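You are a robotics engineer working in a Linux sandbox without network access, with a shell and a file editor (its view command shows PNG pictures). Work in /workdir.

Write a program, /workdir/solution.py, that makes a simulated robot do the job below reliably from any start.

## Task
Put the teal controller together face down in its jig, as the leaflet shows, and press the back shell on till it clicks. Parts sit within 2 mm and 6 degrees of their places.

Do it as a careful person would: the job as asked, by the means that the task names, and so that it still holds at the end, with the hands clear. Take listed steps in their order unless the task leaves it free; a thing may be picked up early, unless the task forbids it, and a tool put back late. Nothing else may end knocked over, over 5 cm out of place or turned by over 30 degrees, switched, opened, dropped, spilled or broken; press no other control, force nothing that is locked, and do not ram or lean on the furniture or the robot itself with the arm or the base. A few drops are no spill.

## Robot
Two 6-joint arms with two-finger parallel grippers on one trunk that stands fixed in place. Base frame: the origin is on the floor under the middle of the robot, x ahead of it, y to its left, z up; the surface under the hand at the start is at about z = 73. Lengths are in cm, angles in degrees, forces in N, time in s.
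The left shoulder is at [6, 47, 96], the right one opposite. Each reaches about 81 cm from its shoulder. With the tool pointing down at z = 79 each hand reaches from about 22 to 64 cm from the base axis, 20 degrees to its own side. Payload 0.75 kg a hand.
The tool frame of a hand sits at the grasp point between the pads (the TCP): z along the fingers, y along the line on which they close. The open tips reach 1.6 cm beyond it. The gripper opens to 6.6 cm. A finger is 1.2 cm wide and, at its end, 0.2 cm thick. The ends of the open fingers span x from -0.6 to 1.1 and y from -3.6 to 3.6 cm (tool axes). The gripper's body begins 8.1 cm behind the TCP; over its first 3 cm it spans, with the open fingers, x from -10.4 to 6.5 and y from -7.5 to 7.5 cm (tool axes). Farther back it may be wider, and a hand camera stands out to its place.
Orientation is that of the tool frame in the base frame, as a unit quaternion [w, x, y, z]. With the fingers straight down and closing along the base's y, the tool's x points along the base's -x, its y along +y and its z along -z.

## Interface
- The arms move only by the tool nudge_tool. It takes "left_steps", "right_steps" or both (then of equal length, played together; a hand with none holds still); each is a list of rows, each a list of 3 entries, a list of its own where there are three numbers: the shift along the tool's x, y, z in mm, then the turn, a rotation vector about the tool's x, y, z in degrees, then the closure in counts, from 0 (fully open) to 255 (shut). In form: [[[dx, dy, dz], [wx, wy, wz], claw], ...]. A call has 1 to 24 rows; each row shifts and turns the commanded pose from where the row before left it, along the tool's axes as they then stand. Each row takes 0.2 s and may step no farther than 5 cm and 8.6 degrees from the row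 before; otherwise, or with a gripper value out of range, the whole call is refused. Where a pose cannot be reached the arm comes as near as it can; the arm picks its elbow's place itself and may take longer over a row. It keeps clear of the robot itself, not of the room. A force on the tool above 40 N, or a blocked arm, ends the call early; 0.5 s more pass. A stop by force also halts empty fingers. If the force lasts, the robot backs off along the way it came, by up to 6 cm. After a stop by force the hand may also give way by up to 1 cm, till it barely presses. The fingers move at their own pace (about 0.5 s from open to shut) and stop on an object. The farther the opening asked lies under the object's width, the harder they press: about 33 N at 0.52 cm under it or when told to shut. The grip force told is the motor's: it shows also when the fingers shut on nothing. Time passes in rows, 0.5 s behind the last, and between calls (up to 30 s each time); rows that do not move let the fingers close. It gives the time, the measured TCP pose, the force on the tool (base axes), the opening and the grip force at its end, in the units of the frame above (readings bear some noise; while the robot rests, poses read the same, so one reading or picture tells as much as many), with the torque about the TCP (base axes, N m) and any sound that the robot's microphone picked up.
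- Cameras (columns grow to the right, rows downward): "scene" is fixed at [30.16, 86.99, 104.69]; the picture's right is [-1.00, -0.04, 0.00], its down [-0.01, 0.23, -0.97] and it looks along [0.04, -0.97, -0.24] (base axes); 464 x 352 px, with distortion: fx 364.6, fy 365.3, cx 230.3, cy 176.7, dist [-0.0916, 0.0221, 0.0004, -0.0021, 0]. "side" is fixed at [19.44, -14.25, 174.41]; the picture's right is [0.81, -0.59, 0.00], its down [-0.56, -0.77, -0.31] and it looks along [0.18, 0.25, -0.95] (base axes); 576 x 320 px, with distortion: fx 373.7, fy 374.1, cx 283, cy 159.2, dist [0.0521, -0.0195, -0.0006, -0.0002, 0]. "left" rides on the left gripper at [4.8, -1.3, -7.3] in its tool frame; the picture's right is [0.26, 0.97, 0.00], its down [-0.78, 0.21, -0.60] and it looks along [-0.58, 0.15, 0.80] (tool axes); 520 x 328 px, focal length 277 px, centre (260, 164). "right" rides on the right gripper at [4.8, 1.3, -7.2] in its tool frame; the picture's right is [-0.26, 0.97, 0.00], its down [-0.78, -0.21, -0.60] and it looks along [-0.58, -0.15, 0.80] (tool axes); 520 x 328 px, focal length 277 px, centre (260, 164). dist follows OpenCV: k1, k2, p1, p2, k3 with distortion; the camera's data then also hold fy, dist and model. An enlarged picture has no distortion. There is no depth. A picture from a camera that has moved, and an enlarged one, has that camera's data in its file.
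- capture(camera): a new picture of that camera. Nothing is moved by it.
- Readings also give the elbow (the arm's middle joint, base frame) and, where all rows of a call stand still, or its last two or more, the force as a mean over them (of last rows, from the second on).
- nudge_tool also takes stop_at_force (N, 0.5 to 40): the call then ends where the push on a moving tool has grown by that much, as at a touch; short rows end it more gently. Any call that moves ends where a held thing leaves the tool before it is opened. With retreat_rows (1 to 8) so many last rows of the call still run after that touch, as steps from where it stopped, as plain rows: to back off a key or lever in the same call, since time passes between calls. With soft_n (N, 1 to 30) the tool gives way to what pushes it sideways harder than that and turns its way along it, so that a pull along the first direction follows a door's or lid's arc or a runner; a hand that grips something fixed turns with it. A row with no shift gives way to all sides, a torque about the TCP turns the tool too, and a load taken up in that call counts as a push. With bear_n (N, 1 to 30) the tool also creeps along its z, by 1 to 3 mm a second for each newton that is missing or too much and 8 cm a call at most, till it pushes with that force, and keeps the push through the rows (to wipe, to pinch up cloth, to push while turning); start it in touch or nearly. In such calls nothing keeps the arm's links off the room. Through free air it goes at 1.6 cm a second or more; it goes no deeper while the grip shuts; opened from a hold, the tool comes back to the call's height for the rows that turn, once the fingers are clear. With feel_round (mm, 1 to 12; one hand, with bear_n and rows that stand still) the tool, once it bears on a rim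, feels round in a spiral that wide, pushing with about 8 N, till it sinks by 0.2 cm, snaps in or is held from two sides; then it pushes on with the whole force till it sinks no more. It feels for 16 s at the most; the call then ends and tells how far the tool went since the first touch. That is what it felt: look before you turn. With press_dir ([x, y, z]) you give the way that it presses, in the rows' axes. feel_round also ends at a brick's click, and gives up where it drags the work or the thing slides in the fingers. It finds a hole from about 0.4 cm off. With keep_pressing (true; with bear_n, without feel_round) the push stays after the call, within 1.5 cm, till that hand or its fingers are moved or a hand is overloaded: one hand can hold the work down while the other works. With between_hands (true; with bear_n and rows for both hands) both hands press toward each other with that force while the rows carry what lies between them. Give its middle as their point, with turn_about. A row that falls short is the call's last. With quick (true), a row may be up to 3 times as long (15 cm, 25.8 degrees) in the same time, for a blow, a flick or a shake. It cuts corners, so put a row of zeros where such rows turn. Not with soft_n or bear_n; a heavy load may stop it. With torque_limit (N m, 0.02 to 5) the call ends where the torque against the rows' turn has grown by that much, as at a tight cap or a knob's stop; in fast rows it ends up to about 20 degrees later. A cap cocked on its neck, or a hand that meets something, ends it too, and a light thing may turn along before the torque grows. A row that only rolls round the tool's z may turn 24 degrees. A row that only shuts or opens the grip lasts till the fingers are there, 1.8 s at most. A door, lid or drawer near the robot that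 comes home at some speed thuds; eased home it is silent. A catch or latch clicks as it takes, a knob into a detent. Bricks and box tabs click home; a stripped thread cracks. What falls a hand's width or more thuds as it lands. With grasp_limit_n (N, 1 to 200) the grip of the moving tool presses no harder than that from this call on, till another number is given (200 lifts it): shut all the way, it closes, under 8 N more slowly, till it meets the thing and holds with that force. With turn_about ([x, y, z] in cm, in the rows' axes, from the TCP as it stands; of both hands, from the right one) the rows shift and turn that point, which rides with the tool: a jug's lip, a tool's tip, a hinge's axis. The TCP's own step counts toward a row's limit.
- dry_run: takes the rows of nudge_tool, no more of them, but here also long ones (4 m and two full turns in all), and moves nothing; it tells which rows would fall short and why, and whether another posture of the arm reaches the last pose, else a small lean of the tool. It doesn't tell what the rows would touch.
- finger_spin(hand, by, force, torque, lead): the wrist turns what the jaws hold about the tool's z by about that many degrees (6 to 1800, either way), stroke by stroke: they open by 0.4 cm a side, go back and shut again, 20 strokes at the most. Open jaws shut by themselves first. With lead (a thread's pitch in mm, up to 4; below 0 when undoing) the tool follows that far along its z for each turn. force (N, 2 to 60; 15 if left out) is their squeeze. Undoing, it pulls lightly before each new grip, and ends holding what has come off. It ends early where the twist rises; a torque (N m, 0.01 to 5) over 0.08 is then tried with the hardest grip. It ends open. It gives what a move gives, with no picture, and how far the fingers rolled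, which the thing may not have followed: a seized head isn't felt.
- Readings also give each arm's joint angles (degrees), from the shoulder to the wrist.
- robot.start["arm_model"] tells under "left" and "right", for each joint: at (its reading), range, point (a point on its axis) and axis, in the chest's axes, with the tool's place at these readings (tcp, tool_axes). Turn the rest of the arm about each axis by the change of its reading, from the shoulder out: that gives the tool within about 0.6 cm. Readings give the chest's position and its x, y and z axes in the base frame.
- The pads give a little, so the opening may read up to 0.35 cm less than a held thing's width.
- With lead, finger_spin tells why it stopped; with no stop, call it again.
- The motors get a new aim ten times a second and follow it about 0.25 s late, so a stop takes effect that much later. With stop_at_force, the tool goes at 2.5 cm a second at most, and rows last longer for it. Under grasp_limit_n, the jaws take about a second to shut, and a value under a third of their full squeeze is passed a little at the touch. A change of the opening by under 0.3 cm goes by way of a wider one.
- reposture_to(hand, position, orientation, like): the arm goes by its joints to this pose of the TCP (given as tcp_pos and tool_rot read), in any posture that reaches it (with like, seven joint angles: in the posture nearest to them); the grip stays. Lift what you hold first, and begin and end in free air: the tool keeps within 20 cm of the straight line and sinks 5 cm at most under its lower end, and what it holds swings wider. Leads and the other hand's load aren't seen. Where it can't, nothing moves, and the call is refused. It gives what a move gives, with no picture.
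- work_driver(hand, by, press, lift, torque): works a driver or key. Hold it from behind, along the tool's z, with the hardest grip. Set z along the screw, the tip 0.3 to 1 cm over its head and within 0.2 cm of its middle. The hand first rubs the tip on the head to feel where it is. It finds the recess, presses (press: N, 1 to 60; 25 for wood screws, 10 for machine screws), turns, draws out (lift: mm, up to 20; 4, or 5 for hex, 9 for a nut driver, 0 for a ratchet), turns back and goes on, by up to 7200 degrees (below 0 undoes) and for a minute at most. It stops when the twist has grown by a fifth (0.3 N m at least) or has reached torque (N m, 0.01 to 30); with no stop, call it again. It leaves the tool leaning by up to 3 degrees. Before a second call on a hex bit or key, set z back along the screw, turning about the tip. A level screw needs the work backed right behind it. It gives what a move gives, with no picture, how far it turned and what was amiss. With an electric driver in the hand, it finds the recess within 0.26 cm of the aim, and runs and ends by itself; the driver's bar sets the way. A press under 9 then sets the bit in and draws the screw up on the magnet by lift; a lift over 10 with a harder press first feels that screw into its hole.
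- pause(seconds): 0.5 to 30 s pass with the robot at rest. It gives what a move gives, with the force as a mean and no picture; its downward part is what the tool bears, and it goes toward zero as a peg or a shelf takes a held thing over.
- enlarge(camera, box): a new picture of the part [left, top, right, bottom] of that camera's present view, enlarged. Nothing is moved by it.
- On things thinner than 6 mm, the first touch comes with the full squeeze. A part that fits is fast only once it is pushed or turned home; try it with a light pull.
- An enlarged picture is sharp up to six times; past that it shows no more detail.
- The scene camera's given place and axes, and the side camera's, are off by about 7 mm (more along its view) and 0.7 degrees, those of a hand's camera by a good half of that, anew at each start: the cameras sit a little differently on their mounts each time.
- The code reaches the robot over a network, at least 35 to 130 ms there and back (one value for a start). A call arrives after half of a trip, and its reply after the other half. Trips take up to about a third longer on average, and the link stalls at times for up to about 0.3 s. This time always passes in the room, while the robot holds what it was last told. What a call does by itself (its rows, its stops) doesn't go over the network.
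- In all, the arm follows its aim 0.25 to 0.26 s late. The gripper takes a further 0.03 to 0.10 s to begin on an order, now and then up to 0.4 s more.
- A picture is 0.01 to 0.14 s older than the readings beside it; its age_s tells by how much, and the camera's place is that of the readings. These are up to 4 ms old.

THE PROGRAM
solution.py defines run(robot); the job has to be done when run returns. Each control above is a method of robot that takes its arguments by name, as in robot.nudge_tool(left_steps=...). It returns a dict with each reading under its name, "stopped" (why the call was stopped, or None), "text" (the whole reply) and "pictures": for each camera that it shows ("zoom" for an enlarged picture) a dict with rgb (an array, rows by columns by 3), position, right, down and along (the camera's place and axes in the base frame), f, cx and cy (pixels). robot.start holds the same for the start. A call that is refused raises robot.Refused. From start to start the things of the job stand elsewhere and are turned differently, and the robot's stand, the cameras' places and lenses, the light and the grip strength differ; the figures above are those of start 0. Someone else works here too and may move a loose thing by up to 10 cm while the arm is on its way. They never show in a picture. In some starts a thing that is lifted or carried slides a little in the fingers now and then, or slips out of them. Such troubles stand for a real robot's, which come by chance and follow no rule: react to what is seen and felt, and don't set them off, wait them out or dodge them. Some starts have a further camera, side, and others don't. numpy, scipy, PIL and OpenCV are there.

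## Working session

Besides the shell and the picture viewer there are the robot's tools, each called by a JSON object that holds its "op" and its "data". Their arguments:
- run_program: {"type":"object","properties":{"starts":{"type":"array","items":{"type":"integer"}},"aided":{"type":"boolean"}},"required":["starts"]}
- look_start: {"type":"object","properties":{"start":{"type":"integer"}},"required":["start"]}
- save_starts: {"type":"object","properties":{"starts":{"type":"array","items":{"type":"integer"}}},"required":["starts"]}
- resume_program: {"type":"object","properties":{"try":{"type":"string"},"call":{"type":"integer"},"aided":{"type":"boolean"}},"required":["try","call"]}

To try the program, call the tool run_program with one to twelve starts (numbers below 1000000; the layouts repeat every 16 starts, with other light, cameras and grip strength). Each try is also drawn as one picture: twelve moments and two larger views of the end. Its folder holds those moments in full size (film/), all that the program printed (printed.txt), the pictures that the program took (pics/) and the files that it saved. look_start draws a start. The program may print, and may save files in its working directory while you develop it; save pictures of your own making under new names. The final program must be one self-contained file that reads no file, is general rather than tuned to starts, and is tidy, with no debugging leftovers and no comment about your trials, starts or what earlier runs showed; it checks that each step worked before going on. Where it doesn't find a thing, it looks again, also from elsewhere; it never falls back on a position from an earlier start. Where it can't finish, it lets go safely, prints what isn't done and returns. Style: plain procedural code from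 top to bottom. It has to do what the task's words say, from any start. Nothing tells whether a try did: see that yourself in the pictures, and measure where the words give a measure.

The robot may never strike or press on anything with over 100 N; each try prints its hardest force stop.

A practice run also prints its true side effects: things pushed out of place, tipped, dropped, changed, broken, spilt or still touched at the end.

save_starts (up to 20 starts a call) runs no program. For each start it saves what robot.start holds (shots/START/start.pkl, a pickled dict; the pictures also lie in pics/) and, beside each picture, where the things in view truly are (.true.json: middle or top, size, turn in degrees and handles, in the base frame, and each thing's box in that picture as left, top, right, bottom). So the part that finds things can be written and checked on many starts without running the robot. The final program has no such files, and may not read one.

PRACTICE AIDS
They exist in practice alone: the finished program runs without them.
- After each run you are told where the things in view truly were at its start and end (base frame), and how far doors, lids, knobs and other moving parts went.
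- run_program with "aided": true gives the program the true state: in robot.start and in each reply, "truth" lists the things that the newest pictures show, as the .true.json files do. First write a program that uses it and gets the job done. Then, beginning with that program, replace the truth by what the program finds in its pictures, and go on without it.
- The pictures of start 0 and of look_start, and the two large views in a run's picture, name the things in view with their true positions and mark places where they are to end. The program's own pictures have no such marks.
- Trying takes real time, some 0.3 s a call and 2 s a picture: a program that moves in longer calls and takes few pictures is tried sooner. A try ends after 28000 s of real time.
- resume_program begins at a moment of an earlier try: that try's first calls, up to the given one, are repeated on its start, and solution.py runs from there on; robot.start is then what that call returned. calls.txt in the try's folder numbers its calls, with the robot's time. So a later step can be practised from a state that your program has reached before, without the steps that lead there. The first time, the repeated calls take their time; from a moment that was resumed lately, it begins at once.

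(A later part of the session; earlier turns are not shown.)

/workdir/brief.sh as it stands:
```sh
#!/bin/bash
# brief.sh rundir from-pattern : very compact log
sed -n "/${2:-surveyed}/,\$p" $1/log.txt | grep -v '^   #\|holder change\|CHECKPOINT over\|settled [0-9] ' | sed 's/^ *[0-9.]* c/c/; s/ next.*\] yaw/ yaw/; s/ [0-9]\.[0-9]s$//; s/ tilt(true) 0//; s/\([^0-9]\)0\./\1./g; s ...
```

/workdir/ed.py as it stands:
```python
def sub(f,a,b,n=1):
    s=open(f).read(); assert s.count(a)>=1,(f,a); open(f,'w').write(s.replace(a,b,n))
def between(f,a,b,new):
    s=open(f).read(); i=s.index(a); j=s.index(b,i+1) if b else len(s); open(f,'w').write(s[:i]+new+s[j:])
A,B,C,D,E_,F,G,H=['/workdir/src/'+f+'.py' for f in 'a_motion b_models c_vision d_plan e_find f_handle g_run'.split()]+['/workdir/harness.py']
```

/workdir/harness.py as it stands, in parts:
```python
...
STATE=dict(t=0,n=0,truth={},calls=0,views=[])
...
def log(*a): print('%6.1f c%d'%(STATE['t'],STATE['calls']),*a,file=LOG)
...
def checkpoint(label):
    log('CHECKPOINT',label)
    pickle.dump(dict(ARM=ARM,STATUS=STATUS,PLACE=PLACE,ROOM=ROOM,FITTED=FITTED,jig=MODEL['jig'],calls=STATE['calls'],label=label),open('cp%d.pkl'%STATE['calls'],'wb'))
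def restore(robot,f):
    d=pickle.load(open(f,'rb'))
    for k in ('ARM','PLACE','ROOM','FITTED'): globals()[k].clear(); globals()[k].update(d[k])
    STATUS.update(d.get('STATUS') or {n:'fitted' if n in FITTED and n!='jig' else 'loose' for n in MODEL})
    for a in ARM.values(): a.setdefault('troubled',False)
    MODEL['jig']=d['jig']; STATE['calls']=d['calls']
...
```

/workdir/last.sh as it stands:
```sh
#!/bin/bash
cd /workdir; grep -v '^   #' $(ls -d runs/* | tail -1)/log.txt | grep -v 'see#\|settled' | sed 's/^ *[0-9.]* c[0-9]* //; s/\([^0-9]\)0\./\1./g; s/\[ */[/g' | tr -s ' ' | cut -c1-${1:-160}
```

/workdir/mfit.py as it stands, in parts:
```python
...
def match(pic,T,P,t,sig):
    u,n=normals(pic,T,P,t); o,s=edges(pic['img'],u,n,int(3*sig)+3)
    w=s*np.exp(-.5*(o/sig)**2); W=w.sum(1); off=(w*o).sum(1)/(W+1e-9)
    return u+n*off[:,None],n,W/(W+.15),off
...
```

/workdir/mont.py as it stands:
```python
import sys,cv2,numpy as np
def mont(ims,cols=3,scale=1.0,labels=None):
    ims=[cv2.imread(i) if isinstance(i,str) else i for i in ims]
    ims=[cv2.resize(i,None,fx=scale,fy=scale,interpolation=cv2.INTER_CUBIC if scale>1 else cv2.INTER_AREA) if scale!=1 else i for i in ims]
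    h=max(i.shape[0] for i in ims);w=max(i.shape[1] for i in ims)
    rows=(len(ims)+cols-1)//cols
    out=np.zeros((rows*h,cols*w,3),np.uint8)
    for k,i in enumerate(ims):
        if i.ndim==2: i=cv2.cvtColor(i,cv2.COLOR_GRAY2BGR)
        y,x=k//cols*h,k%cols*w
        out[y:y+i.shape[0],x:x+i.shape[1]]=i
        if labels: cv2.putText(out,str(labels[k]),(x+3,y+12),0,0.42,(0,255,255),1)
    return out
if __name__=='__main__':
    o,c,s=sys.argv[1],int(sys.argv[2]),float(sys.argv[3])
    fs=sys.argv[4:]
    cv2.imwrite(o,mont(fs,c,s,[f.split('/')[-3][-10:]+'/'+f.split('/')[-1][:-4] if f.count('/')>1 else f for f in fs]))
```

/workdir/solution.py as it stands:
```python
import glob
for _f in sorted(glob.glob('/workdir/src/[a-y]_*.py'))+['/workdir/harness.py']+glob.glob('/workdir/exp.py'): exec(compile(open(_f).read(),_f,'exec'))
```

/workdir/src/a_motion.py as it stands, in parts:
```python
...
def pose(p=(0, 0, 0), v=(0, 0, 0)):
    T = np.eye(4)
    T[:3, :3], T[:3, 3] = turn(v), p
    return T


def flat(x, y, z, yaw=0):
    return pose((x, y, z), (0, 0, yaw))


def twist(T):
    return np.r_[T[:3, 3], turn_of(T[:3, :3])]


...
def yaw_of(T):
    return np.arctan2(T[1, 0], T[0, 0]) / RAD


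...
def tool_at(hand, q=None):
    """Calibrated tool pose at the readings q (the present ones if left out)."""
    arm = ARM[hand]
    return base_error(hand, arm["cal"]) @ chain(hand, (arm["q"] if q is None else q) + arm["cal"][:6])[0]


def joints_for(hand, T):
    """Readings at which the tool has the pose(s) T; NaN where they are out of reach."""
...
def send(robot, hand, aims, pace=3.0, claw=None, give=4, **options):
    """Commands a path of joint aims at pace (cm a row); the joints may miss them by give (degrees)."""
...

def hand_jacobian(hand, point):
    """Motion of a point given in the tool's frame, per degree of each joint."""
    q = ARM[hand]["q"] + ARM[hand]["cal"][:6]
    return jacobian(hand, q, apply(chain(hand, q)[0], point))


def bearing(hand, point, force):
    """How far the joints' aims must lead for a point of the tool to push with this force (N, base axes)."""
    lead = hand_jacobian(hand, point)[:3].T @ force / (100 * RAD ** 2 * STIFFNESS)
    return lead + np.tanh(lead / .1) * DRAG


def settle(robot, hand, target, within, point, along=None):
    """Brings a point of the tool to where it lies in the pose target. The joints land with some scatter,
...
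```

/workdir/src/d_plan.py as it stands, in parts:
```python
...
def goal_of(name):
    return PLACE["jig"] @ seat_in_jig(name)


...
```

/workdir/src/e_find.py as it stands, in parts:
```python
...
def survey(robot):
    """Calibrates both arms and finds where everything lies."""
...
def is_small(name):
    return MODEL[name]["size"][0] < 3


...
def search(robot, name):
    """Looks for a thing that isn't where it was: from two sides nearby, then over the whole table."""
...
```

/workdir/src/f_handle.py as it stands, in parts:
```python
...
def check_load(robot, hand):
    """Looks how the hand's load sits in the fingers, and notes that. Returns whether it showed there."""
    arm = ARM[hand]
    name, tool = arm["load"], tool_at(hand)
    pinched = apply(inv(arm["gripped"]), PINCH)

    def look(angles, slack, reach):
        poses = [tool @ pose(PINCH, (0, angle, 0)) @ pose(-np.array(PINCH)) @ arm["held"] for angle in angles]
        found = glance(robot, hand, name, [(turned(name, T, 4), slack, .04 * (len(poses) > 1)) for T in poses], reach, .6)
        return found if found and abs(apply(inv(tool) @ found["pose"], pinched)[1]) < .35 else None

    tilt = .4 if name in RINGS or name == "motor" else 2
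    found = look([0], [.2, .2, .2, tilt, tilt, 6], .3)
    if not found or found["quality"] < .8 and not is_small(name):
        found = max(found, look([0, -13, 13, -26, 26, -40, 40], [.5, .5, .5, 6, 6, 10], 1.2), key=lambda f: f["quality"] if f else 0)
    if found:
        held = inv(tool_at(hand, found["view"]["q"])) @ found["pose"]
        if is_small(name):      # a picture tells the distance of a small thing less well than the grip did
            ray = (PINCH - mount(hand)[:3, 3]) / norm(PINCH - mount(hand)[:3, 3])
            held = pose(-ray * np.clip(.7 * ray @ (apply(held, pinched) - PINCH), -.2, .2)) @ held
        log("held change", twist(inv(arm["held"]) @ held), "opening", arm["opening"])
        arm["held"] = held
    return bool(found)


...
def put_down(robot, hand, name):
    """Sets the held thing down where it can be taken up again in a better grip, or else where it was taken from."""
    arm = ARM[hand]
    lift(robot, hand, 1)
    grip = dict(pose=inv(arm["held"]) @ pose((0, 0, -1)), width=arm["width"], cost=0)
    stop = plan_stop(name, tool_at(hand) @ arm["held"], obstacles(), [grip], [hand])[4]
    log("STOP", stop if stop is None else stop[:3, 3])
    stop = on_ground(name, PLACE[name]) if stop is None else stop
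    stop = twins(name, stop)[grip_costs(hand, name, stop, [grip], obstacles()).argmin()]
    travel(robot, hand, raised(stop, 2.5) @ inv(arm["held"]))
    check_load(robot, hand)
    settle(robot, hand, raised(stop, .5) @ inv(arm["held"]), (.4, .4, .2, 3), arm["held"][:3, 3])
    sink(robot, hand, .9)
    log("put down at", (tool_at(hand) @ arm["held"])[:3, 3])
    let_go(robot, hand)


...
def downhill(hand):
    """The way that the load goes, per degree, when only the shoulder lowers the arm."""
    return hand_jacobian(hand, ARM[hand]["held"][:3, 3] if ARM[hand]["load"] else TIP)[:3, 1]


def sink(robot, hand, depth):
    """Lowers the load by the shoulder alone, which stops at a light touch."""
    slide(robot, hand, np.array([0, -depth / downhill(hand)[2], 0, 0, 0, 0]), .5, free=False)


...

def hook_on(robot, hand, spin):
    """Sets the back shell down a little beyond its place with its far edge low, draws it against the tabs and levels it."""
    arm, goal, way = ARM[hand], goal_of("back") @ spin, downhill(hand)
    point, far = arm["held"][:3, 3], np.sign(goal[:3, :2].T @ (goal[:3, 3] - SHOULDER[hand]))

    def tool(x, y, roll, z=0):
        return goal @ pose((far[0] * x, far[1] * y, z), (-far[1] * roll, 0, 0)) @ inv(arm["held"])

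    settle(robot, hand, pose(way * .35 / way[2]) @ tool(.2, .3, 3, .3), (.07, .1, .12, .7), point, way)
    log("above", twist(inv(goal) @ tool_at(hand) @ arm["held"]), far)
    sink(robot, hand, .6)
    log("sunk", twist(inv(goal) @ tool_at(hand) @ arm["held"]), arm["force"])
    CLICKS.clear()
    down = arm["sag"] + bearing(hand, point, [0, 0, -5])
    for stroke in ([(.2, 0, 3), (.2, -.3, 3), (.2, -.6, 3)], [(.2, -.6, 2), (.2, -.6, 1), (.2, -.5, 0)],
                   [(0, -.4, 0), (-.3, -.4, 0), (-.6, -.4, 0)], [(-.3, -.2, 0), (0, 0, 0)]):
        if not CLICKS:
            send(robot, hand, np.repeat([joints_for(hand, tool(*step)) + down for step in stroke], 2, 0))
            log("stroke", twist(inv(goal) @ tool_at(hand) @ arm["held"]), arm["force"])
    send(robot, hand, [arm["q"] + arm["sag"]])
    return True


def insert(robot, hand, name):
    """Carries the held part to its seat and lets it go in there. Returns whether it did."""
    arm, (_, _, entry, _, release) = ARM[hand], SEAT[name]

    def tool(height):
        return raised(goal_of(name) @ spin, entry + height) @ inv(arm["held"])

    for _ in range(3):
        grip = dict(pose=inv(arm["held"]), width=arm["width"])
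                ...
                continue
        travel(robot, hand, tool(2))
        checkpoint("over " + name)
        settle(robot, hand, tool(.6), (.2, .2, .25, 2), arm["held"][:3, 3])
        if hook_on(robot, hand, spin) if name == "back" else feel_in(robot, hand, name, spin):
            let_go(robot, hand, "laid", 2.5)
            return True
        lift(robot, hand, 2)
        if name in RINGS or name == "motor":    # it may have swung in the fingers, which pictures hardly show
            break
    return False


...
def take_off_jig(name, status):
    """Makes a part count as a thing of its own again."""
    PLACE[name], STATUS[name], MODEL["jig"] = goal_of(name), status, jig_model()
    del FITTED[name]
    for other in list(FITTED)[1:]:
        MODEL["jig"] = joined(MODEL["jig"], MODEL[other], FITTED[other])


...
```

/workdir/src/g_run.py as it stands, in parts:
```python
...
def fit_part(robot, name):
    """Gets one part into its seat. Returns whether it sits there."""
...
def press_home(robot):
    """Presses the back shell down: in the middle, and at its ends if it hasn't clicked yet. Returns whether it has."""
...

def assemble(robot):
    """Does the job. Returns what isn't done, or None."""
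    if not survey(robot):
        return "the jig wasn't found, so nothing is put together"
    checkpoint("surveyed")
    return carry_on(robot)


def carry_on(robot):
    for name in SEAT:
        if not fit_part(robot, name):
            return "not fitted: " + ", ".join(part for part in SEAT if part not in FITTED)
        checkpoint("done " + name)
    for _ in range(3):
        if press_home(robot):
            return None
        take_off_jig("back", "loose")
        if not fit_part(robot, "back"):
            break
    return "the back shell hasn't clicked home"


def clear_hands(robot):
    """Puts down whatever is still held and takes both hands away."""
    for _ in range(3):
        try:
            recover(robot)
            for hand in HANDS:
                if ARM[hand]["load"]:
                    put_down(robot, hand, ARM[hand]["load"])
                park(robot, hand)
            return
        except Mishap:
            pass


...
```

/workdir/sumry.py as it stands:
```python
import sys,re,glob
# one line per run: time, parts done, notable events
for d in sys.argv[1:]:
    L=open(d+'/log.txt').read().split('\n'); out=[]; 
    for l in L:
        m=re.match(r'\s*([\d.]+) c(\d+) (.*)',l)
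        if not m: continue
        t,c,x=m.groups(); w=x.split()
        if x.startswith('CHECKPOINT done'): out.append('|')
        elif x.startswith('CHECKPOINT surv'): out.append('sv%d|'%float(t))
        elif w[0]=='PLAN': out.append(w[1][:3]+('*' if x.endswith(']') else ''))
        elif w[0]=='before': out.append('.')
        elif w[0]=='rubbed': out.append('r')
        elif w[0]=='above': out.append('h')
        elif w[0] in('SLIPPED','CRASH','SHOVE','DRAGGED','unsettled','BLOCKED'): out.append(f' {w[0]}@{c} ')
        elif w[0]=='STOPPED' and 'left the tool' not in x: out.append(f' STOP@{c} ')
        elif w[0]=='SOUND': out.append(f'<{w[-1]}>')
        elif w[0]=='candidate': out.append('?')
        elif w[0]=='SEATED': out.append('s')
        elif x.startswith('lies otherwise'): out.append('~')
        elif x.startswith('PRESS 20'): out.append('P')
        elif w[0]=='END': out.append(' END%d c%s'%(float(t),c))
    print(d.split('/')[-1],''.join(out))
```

```bash
cd /workdir && cp -r src src_bak3 && python3 - <<'E'
from ed import *
between(F,"def hook_on","def insert",'''def hook_on(robot, hand, spin):
    """Sets the back shell down a little beyond its place with its far corner low, draws it against the tabs and levels it."""
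    arm, goal, way = ARM[hand], goal_of("back") @ spin, downhill(hand)
    point, far = arm["held"][:3, 3], np.sign(goal[:3, :2].T @ (goal[:3, 3] - SHOULDER[hand]))

    def tool(beyond, slope, yaw):
        return goal @ pose((*far * beyond, beyond), (-2.5 * far[1] * slope, 1.3 * far[0] * slope, yaw)) @ inv(arm["held"])

    settle(robot, hand, pose(way * .35 / way[2]) @ tool(.3, 1, 0), (.1, .1, .12, .7), point, way)
    log("above", twist(inv(goal) @ tool_at(hand) @ arm["held"]), far)
    sink(robot, hand, .6)
    log("sunk", twist(inv(goal) @ tool_at(hand) @ arm["held"]), arm["force"])
    CLICKS.clear()
    for slope, along, across, down in ((1, 1.5, 3, 2), (1, 3, 3, 2), (.7, 3, 3, 2), (.35, 3, 3, 2), (0, 3, 3, 2), (0, -1.5, -1.5, 3), (0, 0, 0, 8)):
        if not CLICKS:
            lead = arm["sag"] + bearing(hand, point, goal[:3, :3] @ [-far[0] * along, -far[1] * across, -down])
            send(robot, hand, np.repeat([joints_for(hand, tool(0, slope, yaw)) + lead for yaw in (1.2, -1.2, 0)], 2, 0), give=6)
            log("stroke", twist(inv(goal) @ tool_at(hand) @ arm["held"]), arm["force"])
    send(robot, hand, [arm["q"] + arm["sag"]])
    return True


''')
between(G,"def assemble","def clear_hands",'''def assemble(robot):
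    """Does the job. Returns what isn't done, or None."""
    if not survey(robot):
        return "the jig wasn't found, so nothing is put together"
    checkpoint("surveyed")
    for name in SEAT:
        if not fit_part(robot, name):
            return "not fitted: " + ", ".join(part for part in SEAT if part not in FITTED)
        checkpoint("done " + name)
    for _ in range(5):
        if press_home(robot):
            return None
        take_off_jig("back", "loose")
        if not fit_part(robot, "back"):
            break
    return "the back shell hasn't clicked home"


''')
open(H,'a').write('''
def carry_on(robot):
    globals()['survey']=lambda robot: True
    _run_rest(robot)
def _run_rest(robot):
    undone=assemble(robot); clear_hands(robot); log('RESULT',undone)
''')
E
cat > res.sh <<'E'
#!/bin/bash
# res.sh rundir call : exp.py that resumes there
cat > /workdir/exp.py <<X
def experiment(robot):
    restore(robot,'/workdir/runs/$1/cp$2.pkl')
    carry_on(robot)
X
E
chmod +x res.sh; cat > exp.py <<'E'
def experiment(robot):
    import glob
    t=robot.start['time_s']
    for d in glob.glob('/workdir/runs/032_*'):
        for l in open(d+'/log.txt'):
            if 'CHECKPOINT over back' in l and abs(float(l.split()[0])-t)<.06:
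                restore(robot,d+'/cp%s.pkl'%l.split()[1][1:]); log(d)
                return carry_on(robot)
    log('no checkpoint',t)
E
```

```text
(no output)
```

{"op": "resume_program", "data": {"try": "032_start60", "call": 475, "aided": true}}

```text
start 60: the program ran to its end; ended at 743 s after 31 calls; force stops 0; side effects: none; picture: runs/037_start60/film.png
truly, at the start (base frame, cm): controller jig middle [46.3, 4.2, 74.5], turned -102.0 degrees; front shell middle [44.8, 25.2, 74.5], turned 101.0 degrees; orange pad button middle [27.8, -11.8, 74.2], turned -142.0 degrees; white pad button middle [37.2, 13.3, 74.2], turned -153.0 degrees; purple pad button middle [52.2, 17.9, 74.2], turned 13.0 degrees; yellow pad button middle [30.2, 17.2, 74.2], turned -177.0 degrees; direction key middle [55.8, 0.2, 74.2], turned -23.0 degrees; rubber key sheet middle [35.5, -4.0, 74.7], turned -94.0 degrees; main board middle [52.5, -25.5, 74.8], turned -97.0 degrees; pouch battery middle [51.3, -35.5, 74.0], turned -118.0 degrees; vibration motor middle [35.2, -15.3, 74.1], turned -108.0 degrees; back shell middle [33.7, -30.0, 74.5], turned -162.0 degrees; project mat middle [43.0, -6.0, 73.7], turned -90.0 degrees; controller leaflet middle [72.3, 3.9, 86.3], turned -87.0 degrees
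truly, at the end (base frame, cm): controller jig middle [46.3, 4.2, 74.5], turned -102.0 degrees; front shell middle [46.2, 4.2, 75.6], turned -102.0 degrees; main board middle [46.2, 4.2, 76.3], turned -102.0 degrees; pouch battery middle [47.1, 8.1, 76.6], turned -102.0 degrees; vibration motor middle [45.4, 0.1, 76.7], turned -102.0 degrees; back shell middle [46.2, 4.2, 76.7], turned 78.0 degrees
```

```bash
cd /workdir && ./last.sh 100 | grep -v 'CHECKPOINT done\|PRESS [06]\|PRESS 14'
```

```text
/workdir/runs/032_start60
CHECKPOINT surveyed
held change [-. -.01 -.02 .1 -.24 .16] opening 5.7
jig change [.05 -.07 -.07 -.13 -.99 .86]
CHECKPOINT over back
above [-.44 .46 .75 -2.11 -1. -.18] [-1. 1.]
sunk [-.26 .34 .22 -2.35 -1.43 -.19] [-7.6 -7.7 2.9]
SOUND heard: snap
stroke [.12 -.17 -.19 -3.17 -1.67 .73] [6. 5.2 2.6]
SEATED back [.02 -.03 . .47 -.27 .2 ] .07 [75.8, 77.5] 0
DEVIATE left aim [46.22 60.65 50.6 1.65 70.07 3.1 ] q [46.32 56.97 48.81 1.99 69.2 3.1 ] []
PRESS 20 [-.1 .11 .13] [-.2 .9 27.8]
RESULT None
END
```

{"op": "resume_program", "data": {"try": "032_start59", "call": 588, "aided": true}}

```text
start 59: the program ran to its end; ended at 926 s after 29 calls; force stops 0; side effects: none; picture: runs/038_start59/film.png
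truly, at the start (base frame, cm): controller jig middle [57.0, -6.0, 74.5], turned -90.0 degrees; front shell middle [54.9, 23.4, 74.5], turned 102.0 degrees; orange pad button middle [39.4, 20.6, 74.2], turned -97.0 degrees; white pad button middle [44.3, 24.3, 74.2], turned 74.0 degrees; purple pad button middle [40.7, -6.8, 74.2], turned 171.0 degrees; yellow pad button middle [66.9, -12.8, 74.2], turned 106.0 degrees; direction key middle [45.6, 5.5, 74.2], turned 6.0 degrees; rubber key sheet middle [45.5, -4.0, 74.7], turned -94.0 degrees; main board middle [62.5, -25.5, 74.8], turned -97.0 degrees; pouch battery middle [38.5, -16.8, 74.0], turned -49.0 degrees; vibration motor middle [44.7, -35.4, 74.1], turned 46.0 degrees; back shell middle [44.9, -28.5, 74.5], turned -177.0 degrees; project mat middle [53.0, -6.0, 73.7], turned -90.0 degrees
truly, at the end (base frame, cm): controller jig middle [53.7, -7.5, 74.5], turned -105.0 degrees; front shell middle [53.7, -7.5, 75.6], turned -105.0 degrees; orange pad button middle [55.1, -2.4, 74.9], turned 12.0 degrees; white pad button middle [56.0, -3.9, 74.9], turned 143.0 degrees; purple pad button middle [54.4, -4.8, 74.9], turned -119.0 degrees; yellow pad button middle [53.6, -3.3, 74.9], turned 83.0 degrees; direction key middle [52.7, -11.4, 74.9], turned -15.0 degrees; rubber key sheet middle [53.7, -7.5, 75.8], turned -105.0 degrees; main board middle [53.7, -7.5, 76.3], turned -104.0 degrees; pouch battery middle [54.7, -3.7, 76.6], turned -105.0 degrees; vibration motor middle [52.6, -11.5, 76.7], turned -104.0 degrees; back shell middle [53.7, -7.5, 76.7], turned 75.0 degrees
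```

{"op": "resume_program", "data": {"try": "032_start55", "call": 454, "aided": true}}

```text
start 55: the program ran to its end; ended at 724 s after 32 calls; force stops 0; side effects: none; picture: runs/039_start55/film.png
truly, at the start (base frame, cm): controller jig middle [47.0, -11.0, 74.5], turned -90.0 degrees; front shell middle [34.2, 23.2, 74.5], turned -49.0 degrees; orange pad button middle [44.0, 12.5, 74.2], turned 53.0 degrees; white pad button middle [29.5, -12.8, 74.2], turned -178.0 degrees; purple pad button middle [39.2, -17.5, 74.2], turned 168.0 degrees; yellow pad button middle [40.6, 1.4, 74.2], turned 24.0 degrees; direction key middle [32.4, 8.9, 74.2], turned 47.0 degrees; rubber key sheet middle [35.5, -9.0, 74.7], turned -94.0 degrees; main board middle [52.5, -30.5, 74.8], turned -97.0 degrees; pouch battery middle [42.9, -40.6, 74.0], turned -34.0 degrees; vibration motor middle [28.6, -31.6, 74.1], turned -152.0 degrees; back shell middle [41.3, -29.1, 74.5], turned -95.0 degrees; project mat middle [43.0, -11.0, 73.7], turned -90.0 degrees; controller leaflet middle [72.6, -12.1, 86.3], turned -94.0 degrees
truly, at the end (base frame, cm): controller jig middle [47.0, -11.0, 74.5], turned -90.0 degrees; front shell middle [47.0, -11.1, 75.6], turned -90.0 degrees; orange pad button middle [47.0, -5.8, 74.9], turned 110.0 degrees; yellow pad button middle [45.8, -7.1, 74.9], turned 3.0 degrees; direction key middle [47.0, -15.1, 74.9], turned 90.0 degrees; rubber key sheet middle [47.1, -11.0, 75.8], turned -90.0 degrees; main board middle [47.0, -11.1, 76.3], turned -90.0 degrees; pouch battery middle [47.0, -7.1, 76.6], turned -91.0 degrees; vibration motor middle [46.9, -15.4, 76.7], turned -90.0 degrees; back shell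 middle [47.0, -11.1, 76.7], turned -90.0 degrees; project mat middle [43.0, -11.0, 73.7], turned -90.0 degrees
```

{"op": "resume_program", "data": {"try": "032_start69", "call": 539, "aided": true}}

```text
start 69: the program ran to its end; ended at 851 s after 29 calls; force stops 0; side effects: none; picture: runs/040_start69/film.png
truly, at the start (base frame, cm): controller jig middle [47.0, -6.0, 74.5], turned -90.0 degrees; front shell middle [53.9, 21.8, 74.5], turned 165.0 degrees; orange pad button middle [32.7, 19.4, 74.2], turned 132.0 degrees; white pad button middle [27.2, 4.1, 74.2], turned 15.0 degrees; purple pad button middle [36.7, 28.3, 74.2], turned -26.0 degrees; yellow pad button middle [41.8, 19.1, 74.2], turned 15.0 degrees; direction key middle [55.5, -7.8, 74.2], turned -166.0 degrees; rubber key sheet middle [35.5, -4.0, 74.7], turned -94.0 degrees; main board middle [52.5, -25.5, 74.8], turned -97.0 degrees; pouch battery middle [30.9, 9.1, 74.0], turned -125.0 degrees; vibration motor middle [44.7, -20.4, 74.1], turned -146.0 degrees; back shell middle [32.9, -33.5, 74.5], turned -108.0 degrees; project mat middle [43.0, -6.0, 73.7], turned -90.0 degrees; controller leaflet middle [70.1, -10.0, 86.3], turned -91.0 degrees
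truly, at the end (base frame, cm): controller jig middle [47.0, -6.0, 74.5], turned -90.0 degrees; front shell middle [47.0, -6.1, 75.6], turned -90.0 degrees; orange pad button middle [46.9, -0.8, 74.9], turned -33.0 degrees; white pad button middle [48.3, -2.1, 74.9], turned 3.0 degrees; purple pad button middle [47.0, -3.3, 74.9], turned 164.0 degrees; yellow pad button middle [45.8, -2.1, 74.9], turned 156.0 degrees; direction key middle [47.0, -10.1, 74.9], turned 180.0 degrees; rubber key sheet middle [47.0, -6.0, 75.8], turned -90.0 degrees; main board middle [46.9, -6.2, 76.3], turned -89.0 degrees; pouch battery middle [46.9, -2.2, 76.6], turned -89.0 degrees; vibration motor middle [46.9, -10.4, 76.7], turned -90.0 degrees; back shell middle [47.0, -6.1, 76.7], turned 90.0 degrees
```

```bash
cd /workdir; for d in $(ls -d runs/* | tail -3); do echo == $d; ./brief.sh $d "over back" 100 | grep 'above\|sunk\|stroke\|SOUND\|SEATED\|RESULT\|CRASH'; done
```

```text
== runs/038_start59
c596 above [-.37 .45 .75 -2.3 -1.25 .15] [-1. 1.]
c597 sunk [-.3 .28 .24 -2.83 -1.51 .22] [-6. -4.9 2.3]
c598 stroke [.15 -.31 -.06 -3.93 -1.65 -.81] [. .4 2.9]
c599 stroke [.38 -.28 -.15 -3.86 -2.05 -.64] [7.6 4.2 5.4]
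c600 SOUND heard: snap
c600 stroke [.34 -.49 -.21 -2.82 -2.01 .24] [2.5 1.4 5.5]
c606 SEATED back [-. -.07 . -.39 -.27 1.11] .17 [75.8, 77.6] 1
c617 RESULT
== runs/039_start55
c463 above [-.28 .35 .63 -2.47 -1.25 .11] [-1. 1.]
c464 sunk [-.3 .35 .35 -2.69 -1.26 .05] [-7. -5.6 6.2]
c465 stroke [.31 -.01 .02 -3.55 -1.58 -2.19] [12.1 6.6 7.7]
c466 SOUND heard: snap
c466 stroke [.38 -.26 -.03 -3.39 -2.17 -.04] [10.6 8.7 8.5]
c472 SEATED back [.03 .06 -. -1.58 -.61 -.64] .00 [75.8, 77.5] 0
c475 SEATED back [.14 .04 . .58 -.07 -.25] .00 [75.8, 77.5] 0
c486 RESULT
== runs/040_start69
c548 above [-.31 .44 .64 -2.43 -1.37 .07] [-1. 1.]
c549 sunk [-.24 .27 .13 -2.89 -1.62 .01] [-6.9 -5.9 4.1]
c550 stroke [.3 .04 -.14 -3.64 -1.46 -.88] [11.6 10.8 6.1]
c551 SOUND heard: snap
c551 stroke [.29 -.23 -.21 -3.14 -2.12 .24] [13.5 13. 6.4]
c557 SEATED back [.03 -.04 . .65 -.03 .06] .10 [75.8, 77.5] 0
c568 RESULT
```

```bash
cd /workdir && rm exp.py && cat > head.txt <<'E'
"""Puts the teal controller together face down in its jig and presses the back shell on till it clicks.

The hands' cameras survey the mat and calibrate the arms against the jig. Each part is then found by its edges
and colours, picked up, felt into its seat and checked there, in the leaflet's order. Lengths are in cm, angles
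in degrees, and poses are 4 x 4 matrices in the base frame.
"""
E
cat > build.py <<'E'
import glob,re,ast,sys
src=open('/workdir/head.txt').read()
for f in sorted(glob.glob('/workdir/src/[a-y]_*.py')):
    t=open(f).read()
    src+=('\n' if t.startswith('\n') else '')+t
lines=[l for l in src.split('\n') if not re.match(r'\s*(log|trace|shown|checkpoint)\(',l)]
src=re.sub(r'\n{4,}','\n\n\n','\n'.join(lines))
ast.parse(src)
assert not re.search(r'\b(STATE|log\(|trace\(|shown\(|checkpoint)',src.replace('np.log(','')),'dev leftovers'
open(sys.argv[1] if len(sys.argv)>1 else '/workdir/solution.py','w').write(src)
print(len(src.split('\n')),'lines; longest',max(map(len,src.split('\n'))))
E
python3 build.py && python3 -c "import solution" && ./chk.sh; ./brief.sh runs/032_start57 "done front" 110 | sed -n '1,50p'
```

```text
c113 CHECKPOINT done front
c113 PLAN key 4.0 left lean -5 2.9 [29.75 .29]
c115 #22 key l r1.5 q .87 s .78 p 1.00 sh 1.00 yaw -5.0 z .07
c118 #23 key l r.6 q .87 s .78 p 1.00 sh 1.00 yaw 1.9 z .12
c121 shut 2.79 23.3 grip error [.1 .1 -.02 . -.43 34.89]
c123 #24 key l r.3 q .87 s .78 p 1.00 sh .74 yaw 5.4 tilt 1.4 
c123 held change [-.11 -.02 . -.43 1.47 .4] o 2.79
c124 STOP [29.75 .29 73.6]
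c126 #25 key l r.3 q .86 s .77 p 1.00 sh .73 yaw -74.5 tilt 1.2 
c126 held change [-.01 -. . -.09 .15 -.46] o 2.79
c129 put down at [29.75 .49 73.57]
c131 PLAN key .0 right lean -5 2.9
c135 #26 key r r1.5 q .84 s .75 p .95 sh 1.00 yaw 2.4 z -.05
c138 #27 key r r.6 q .86 s .77 p .92 sh 1.00 yaw 2.1 z -.02
c142 shut 2.79 22.8 grip error [-.06 -.03 .07 -.31 -.42 -.44]
c144 #28 key r r.3 q .85 s .76 p 1.00 sh .74 yaw -74.1 tilt 1.2 
c144 held change [-.01 -.03 .02 -1.05 .7 .83] o 2.79
c147 #29 key r r.3 q .85 s .76 p 1.00 sh .73 yaw 16.1 tilt .6 
c147 held change [.03 .02 -.03 .69 -.71 15.24] o 2.79
c148 #30 jig r r2.0 q .89 s .80 p 1.00 sh .45 yaw -88.9 tilt .6 
c148 jig change [.04 .09 .11 .58 -.25 .24]
c152 #31 seat change [-.01 -.03 . -.27 -.02 .2] s .77 sh .31
c154 before [.03 .11 .33]
c155 after [-.04 .04 -.07] [-5.4 -5. 5.]
c157 #32 seat change [.02 -. -.02 -.07 -.08 .02] s .77 sh .32
c159 before [.04 .02 .21]
c160 after [-.02 -. -.03] [1. 3. 6.7]
c162 #33 seat change [.04 -.04 -.01 -.02 -.13 .08] s .77 sh .30
c165 before [-.01 .03 .33]
c166 after [-.09 -.1 -.01] [-3.3 -1.6 5.4]
c168 #34 seat change [.01 .05 .02 .01 -.13 -.03] s .78 sh .31
c175 before [.13 .06 .28]
c176 after [.04 .04 -.02] [-3.1 -2.6 4.8]
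c178 #35 seat change [-.01 -.02 .01 .03 -.09 .05] s .78 sh .31
c180 before [.05 . .35]
c181 after [.02 -.08 -.04] [-7.6 -5.9 5.2]
c183 #36 seat change [.01 -. .01 .09 -.17 -.04] s .76 sh .32
c187 before [.09 .15 .3]
c188 after [.03 .09 -.04] [-4.5 -4.4 4.9]
c192 #37 key r r.3 q .82 s .73 p 1.00 sh .75 yaw 23.0 tilt .2 
c192 held change [.01 -. -. .13 -.21 21.91] o 2.79
c193 #38 jig r r2.0 q .89 s .80 p 1.00 sh .54 yaw -88.9 tilt .7 
c193 jig change [-. .01 .01 .67 -.07 -.17]
c197 #39 seat change [.02 -.03 -.06 -.46 -.03 .21] s .78 sh .30
c204 before [.14 .07 .3]
c205 after [.05 -.03 .] [-.5 -.9 5.8]
c207 #40 seat change [.01 .02 .04 -.29 -.06 .04] s .78 sh .28
c209 before [.11 .16 .39]
c210 after [. .09 -.04] [-2.2 -2.1 5.6]
c212 #41 seat change [.02 -.02 .02 -.11 -.01 -.05] s .79 sh .30Traceback (most recent call last):
  File "/workdir/build.py", line 9, in <module>
    assert not re.search(r'\b(STATE|log\(|trace\(|shown\(|checkpoint)',src.replace('np.log(','')),'dev leftovers'
           ^^^^^^^^^^^^^^^^^^^^^^^^^^^^^^^^^^^^^^^^^^^^^^^^^^^^^^^^^^^^^^^^^^^^^^^^^^^^^^^^^^^^^^
AssertionError: dev leftovers
```

{"op": "run_program", "data": {"starts": [102]}}

```text
start 102: the program ran to its end; ended at 1016 s after 653 calls; force stops 1, the hardest at 40 N; side effects: none; picture: runs/041_start102/film.png
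truly, at the start (base frame, cm): controller jig middle [53.0, 7.0, 74.5], turned 91.0 degrees; front shell middle [35.6, 31.0, 74.5], turned -125.0 degrees; orange pad button middle [51.8, 24.9, 74.2], turned -70.0 degrees; white pad button middle [54.5, 29.4, 74.2], turned 55.0 degrees; purple pad button middle [33.8, -1.6, 74.2], turned 34.0 degrees; yellow pad button middle [60.3, -2.4, 74.2], turned 91.0 degrees; direction key middle [47.7, 27.4, 74.2], turned 3.0 degrees; rubber key sheet middle [40.5, 1.0, 74.7], turned -94.0 degrees; main board middle [57.5, -20.5, 74.8], turned -97.0 degrees; pouch battery middle [33.9, -16.7, 74.0], turned 161.0 degrees; vibration motor middle [44.8, -10.4, 74.1], turned 73.0 degrees; back shell middle [36.0, -27.6, 74.5], turned 63.0 degrees; project mat middle [48.0, -1.0, 73.7], turned -90.0 degrees
truly, at the end (base frame, cm): controller jig middle [52.9, 7.1, 74.5], turned 91.0 degrees; front shell middle [52.9, 7.1, 75.6], turned -89.0 degrees; direction key middle [53.0, 3.1, 74.9], turned 1.0 degrees; rubber key sheet middle [52.9, 7.1, 75.8], turned -89.0 degrees; main board middle [52.9, 7.2, 76.3], turned -89.0 degrees; pouch battery middle [52.9, 11.2, 76.6], turned -89.0 degrees; vibration motor middle [53.0, 3.0, 76.7], turned -89.0 degrees; back shell middle [52.9, 7.1, 76.7], turned -89.0 degrees
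The controller is put together and its back shell has clicked home.
```

```bash
cd /workdir && grep -n 'log(\|trace(\|shown(\|checkpoint\|STATE' src/*.py | grep -v ':\s*\(log\|trace\|shown\|checkpoint\)(' | cut -c1-170; python3 sumry.py runs/041*; grep -n -B12 -A6 STOPPED runs/041*/log.txt | cut -c1-170; ./brief.sh runs/032_start57 "c212" 110 | grep 'held change\|#.* key\|PLAN\|done key' | head -20
```

```text
src/a_motion.py:22:    c = (np.trace(R) - 1) / 2
src/c_vision.py:184:    return maps + [np.log(image.min(2) + 12) / .6, -np.log(image.max(2) + 12) / .6]
src/e_find.py:41:    light, masks = np.log(view["image"].max(2)[zone] + 12), masks[:, zone]
041_start102 sv185|fro.s|key...s|pur..s|ora.s|whi.r.r.r.rs|yel*yel.s|she.s|boa*boa.s|bat* STOP@486 bat.rs|mot*mot.rs|bac*bach<snap>s|P END1015 c653
311- 717.3 c469 see#100 battery r r1.5 q 0.94 seen 0.85 paint 1.00 share 1.00 next 0.94 [ 33.86 -17.23  73.71] yaw 160.3 tilt 0.7  0.2s
312- 719.5 c471 settled 2 [-0.06  0.05 -0.18  0.09 -0.14 -0.13]
313- 719.5 c472 see#101 battery r r0.6 q 0.94 seen 0.85 paint 1.00 share 1.00 next 0.94 [ 33.87 -17.28  73.6 ] yaw 160.5 tilt 3.0  0.3s
314- 721.7 c474 settled 2 [ 0.38 -0.94 -0.42  0.04 -0.18 -0.04]
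315- 723.3 c475 shut 2.53 10.7 grip error [ 0.04 -0.   -0.08 -0.06  0.13 -0.08]
316- 724.5 c477 see#102 battery r r0.3 q 0.93 seen 0.84 paint 1.00 share 0.68 next 0.93 [ 33.96 -17.11  74.88] yaw 160.6 tilt 0.5  0.2s
317- 724.5 c477 held change [-0.06  0.04  0.08  0.25 -0.34  0.06] opening 2.53
318- 726.0 c478 STOP [35.97  2.3  73.6 ]
319- 738.7 c482 see#103 battery r r0.3 q 0.91 seen 0.84 paint 0.50 share 0.69 next 0.91 [36.49  2.26 76.48] yaw 15.0 tilt 0.2  0.2s
320- 738.7 c482 held change [ 0.04 -0.03 -0.09  0.01  0.81 -0.12] opening 2.53
321- 741.0 c484 settled 2 [ 0.36 -0.04 -0.31  0.14 -0.    0.04]
322- 742.4 c485 put down at [36.04  2.18 73.67]
323: 743.2 c486 STOPPED stopped in row 1 (right hand): the force on the tool passed its limit at 40 N (the readings are from after the stop); the commanded pose is now th
324- 744.8 c487 PLAN battery 0.1 left lean 20 2.6 None
325- 760.8 c492 see#104 battery l r1.5 q 0.95 seen 0.86 paint 0.72 share 1.00 next 0.95 [36.    2.27 73.58] yaw 15.4 tilt 1.0  0.2s
326- 763.0 c494 settled 2 [ 0.47 -0.09  0.17 -0.06 -0.16  0.08]
327- 763.0 c495 see#105 battery l r0.6 q 0.95 seen 0.86 paint 0.88 share 1.00 next 0.95 [36.03  2.28 73.58] yaw 15.4 tilt 0.9  0.2s
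328- 764.9 c497 settled 2 [ 0.79 -0.19 -0.16 -0.14  0.22 -0.13]
329- 766.4 c498 shut 2.53 10.5 grip error [-0.1   0.   -0.02 -0.34  0.51  0.03]
c238 #45 key r r.3 q .85 s .76 p 1.00 sh .74 yaw 80.1 tilt .7 
c238 held change [-.02 -.01 . -.42 .31 -10.99] o 2.79
c288 #53 key r r.3 q .87 s .78 p 1.00 sh .74 yaw -86.2 tilt 1.2 
c288 held change [-.03 .01 .03 -.03 1.08 -26.33] o 2.79
c293 PLAN key .0 right lean -5 2.9
c296 #54 key r r1.5 q .86 s .77 p 1.00 sh 1.00 yaw 6.4 z -.05
c299 #55 key r r.6 q .81 s .72 p 1.00 sh 1.00 yaw -2.1 z .01
c300 #56 key r r.6 q .83 s .74 p 1.00 sh 1.00 yaw -1.3 z .06
c309 #57 key r r.3 q .81 s .72 p 1.00 sh .71 yaw 26.6 tilt 1.5 
c309 held change [. .01 .05 -1.06 .91 .24] o 2.76
c311 #58 key r r.3 q .78 s .69 p 1.00 sh .72 yaw -.4 tilt .9 
c311 held change [.01 -. -. -.25 -.4 -1.91] o 2.76
c334 #64 key r r.4 q .91 s .84 p .50 sh .75 yaw -.2 z .03
c334 CHECKPOINT done key
c334 PLAN purple .8 left lean 25 1.4
c345 held change [.01 .02 .04 .44 -.18 2.01] o 1.24
c348 held change [. .01 .01 .4 -.08 -2.75] o 1.24
c366 PLAN orange .5 left lean 20 1.4
c379 held change [-.07 .01 -.01 .1 -.15 -3.96] o 1.24
c382 held change [.01 . .01 .09 -.34 -2.61] o 1.24
```

```bash
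cd /workdir && sed -i "s/src.replace('np.log(','')/src.replace('np.log(','').replace('np.trace(','')/" build.py && python3 build.py /tmp/sol.py; grep -m1 STOPPED runs/041*/log.txt | cut -c1-600; grep -n 'PLAN battery' runs/041*/log.txt; sed -n '484,488p' runs/041*/calls.txt | cut -c1-300; python3 mont.py /tmp/m.png 3 0.75 runs/032_start57/o/0{22,23,24,26,27,28,29,37,45}.jpg
```

```text
1940 lines; longest 152
 743.2 c486 STOPPED stopped in row 1 (right hand): the force on the tool passed its limit at 40 N (the readings are from after the stop); the commanded pose is now the measured one
310: 702.2 c465 PLAN battery 4.1 right lean 15 2.6 [35.97  2.3 ]
324: 744.8 c487 PLAN battery 0.1 left lean 20 2.6 None
484 741.0 s nudge_tool
485 742.4 s nudge_tool
486 743.2 s nudge_tool
487 744.8 s nudge_tool
488 750.6 s nudge_tool
```

View /tmp/m.png

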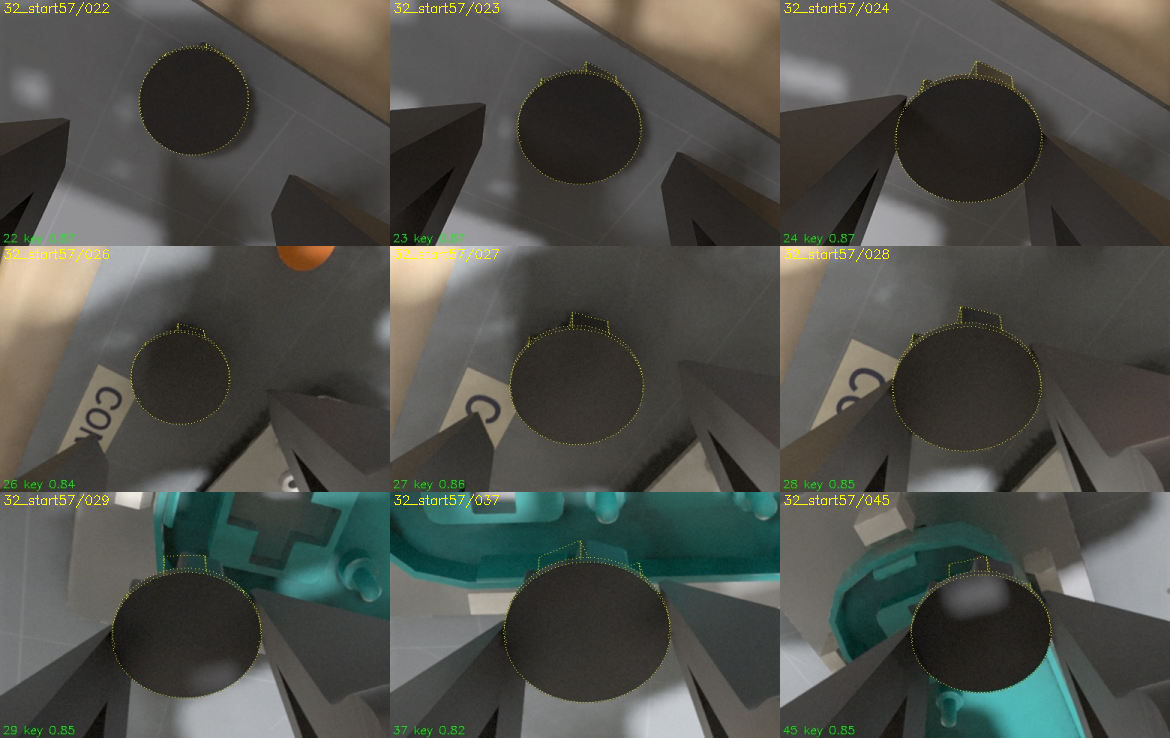

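```bash
cd /workdir && python3 mont.py /tmp/m.png 2 0.8 runs/041_start102/o/10{2,3,4,5}.jpg; grep -h "STOPPED" runs/0[23]*/log.txt | grep -v 'left the tool' | cut -c1-150 | tail
```

```text
 440.2 c277 STOPPED stopped in row 2 (left hand): it sank and bears again, or is held from two sides; the commanded pose is now the measured one
 455.3 c286 STOPPED stopped in row 2 (left hand): it sank and bears again, or is held from two sides; the commanded pose is now the measured one
 469.7 c295 STOPPED stopped in row 2 (left hand): it sank and bears again, or is held from two sides; the commanded pose is now the measured one
 764.5 c505 STOPPED stopped in row 13 (right hand): the force on the tool passed its limit at 40 N (the readings are from after the stop); the command
 771.2 c519 STOPPED stopped in row 3 (right hand): the force on the tool passed its limit at 41 N (the readings are from after the stop); the commande
 876.5 c559 STOPPED stopped in row 4 (right hand): the force on the tool passed its limit at 40 N (the readings are from after the stop); the commande
```

View /tmp/m.png

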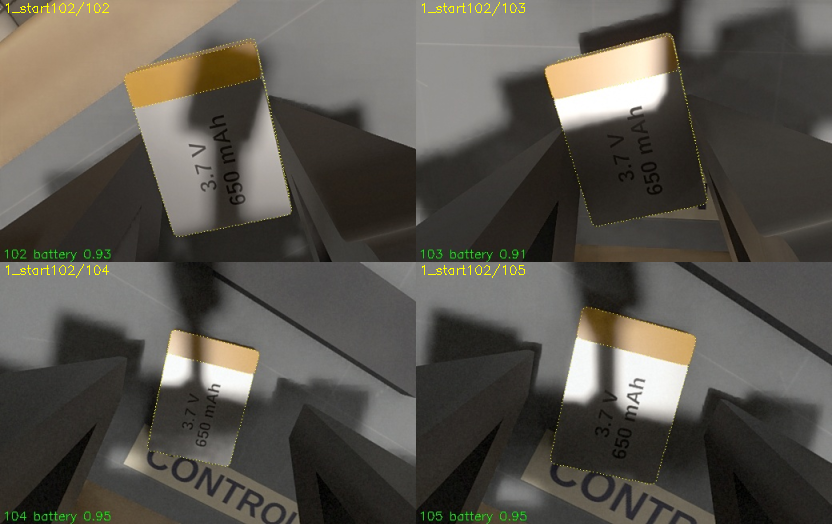

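```bash
cd /workdir && python3 - <<'E'
from ed import *
sub(F,'''        log("held change"''','''        if name == "key" and arm["held"] is not arm["gripped"]:     # only the first look has bare mat behind its cross
            held = held @ flat(0, 0, 0, -yaw_of(inv(arm["held"]) @ held))
        log("held change"''')
sub(F,'''        if name in RINGS or name == "motor":    # it may have swung in the fingers, which pictures hardly show''','''        if is_small(name):      # it may sit askew in the fingers, which pictures hardly show''')
sub(F,'''    send(robot, hand, [arm["q"] + arm["sag"]])
    return True''','''    ease(robot, hand)
    return True''')
sub(F,'''    sink(robot, hand, .9)
    log("put down at"''','''    sink(robot, hand, .9)
    ease(robot, hand)
    log("put down at"''')
sub(A,'''def hand_jacobian''','''def ease(robot, hand):
    """Stops pushing, without moving."""
    send(robot, hand, [ARM[hand]["q"] + ARM[hand]["sag"]])


def hand_jacobian''')
E
python3 sumry.py runs/032_start{56,61,69}; ./brief.sh runs/032_start56 "done key" 90 | grep -v 'seat change\|#.* jig' | awk '/PLAN/{n++} {print}' | grep -n 'PLAN\|held change\|shut\|SEATED' | head -30
```

```text
032_start56 sv187|fro*?fro*fro.s|key*key..s|pur.s|ora....r.r.rora.s|whi.s|yel.rs|she.rs|boa.s|bat*bat.s|mot.s|bach<snap><pop>s|<snap>P END967 c642
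032_start61 sv174|fro*fro.s|key~key.s|pur.rs|ora..r..r.r.rora.s|whi*whi.s|yel*yel.rs|she.rs|boa.s|bat.s|mot.rs|bach<snap>s|P END946 c621
032_start69 sv170|fro*fro.rs|key.s|pur.r.s|ora.s|whi.r.r.r.r.r.rwhi.s|yel.s|she.s|boa.s|bat.s|mot.s|bachssbach<snap>s|P<pop><snap>P END899 c608
2:c210 PLAN purple 2.6 right lean 25 1.4
5:c221 shut 1.26 22.0 grip error [.01 . -.06 -.7 -.36 .46]
7:c223 held change [-. -.05 .02 -.35 -.21 1.41] o 1.26
9:c227 held change [.01 -.01 -. -.34 -.24 2.12] o 1.26
18:c246 SEATED purple [.01 -.02 -. -.11 -.18 -.93] -.03 [74.3, 75.5] 0
20:c246 PLAN orange 1.3 right lean 30 1.4
23:c257 shut 1.26 23.3 grip error [.04 . .07 -.91 -.31 -1.29]
25:c259 held change [-.01 -.05 .04 -.55 .79 -2.77] o 1.26
27:c261 held change [-.01 -.01 . -.64 .6 .53] o 1.26
56:c327 held change [-.01 -. -.05 -.21 .28 -4.92] o 1.24
58:c332 PLAN orange 1.5 right lean 25 1.4
61:c346 shut 1.26 24.3 grip error [.01 . -.03 .15 -.1 1.57]
63:c348 held change [-.02 -.03 .03 -.61 -.39 -3.46] o 1.26
65:c350 held change [-. -.01 -.01 -.49 -.06 -1.65] o 1.26
73:c372 SEATED orange [.03 -.03 . .05 -.29 1.34] .02 [74.3, 75.5] 0
75:c372 PLAN white 3.1 right lean 35 1.4
78:c385 shut 1.24 23.8 grip error [.02 . -.03 -.61 -.41 -4.72]
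80:c387 held change [-.03 -.04 -.01 -.21 .07 -.1] o 1.24
82:c391 held change [.02 -. .02 .25 -.49 -.8] o 1.26
91:c407 SEATED white [-.01 -. . .31 -.72 .09] -.06 [74.3, 75.5] 0
93:c407 PLAN yellow 5.5 right lean 40 1.4
96:c415 shut 1.26 23.5 grip error [.13 . -.16 .44 -.63 4.61]
98:c417 held change [-.04 -.03 -. -.58 2.58 -.04] o 1.26
100:c419 held change [-.01 .01 .01 .5 1.04 1.36] o 1.26
109:c434 SEATED yellow [. -. . -.24 -.63 .41] -.01 [74.3, 75.5] 0
111:c434 PLAN sheet .8 right lean 25 4.4
114:c449 shut 4.33 12.4 grip error [.08 . -.14 -.6 -.53 .64]
116:c451 held change [-.03 -.01 .02 .07 .02 -.3] o 4.33
118:c453 held change [. -. -.01 .06 .15 -.04] o 4.33
127:c471 SEATED sheet [.01 -.04 . -.93 -.34 -.37] .08 [75.5, 76.0] 0
```

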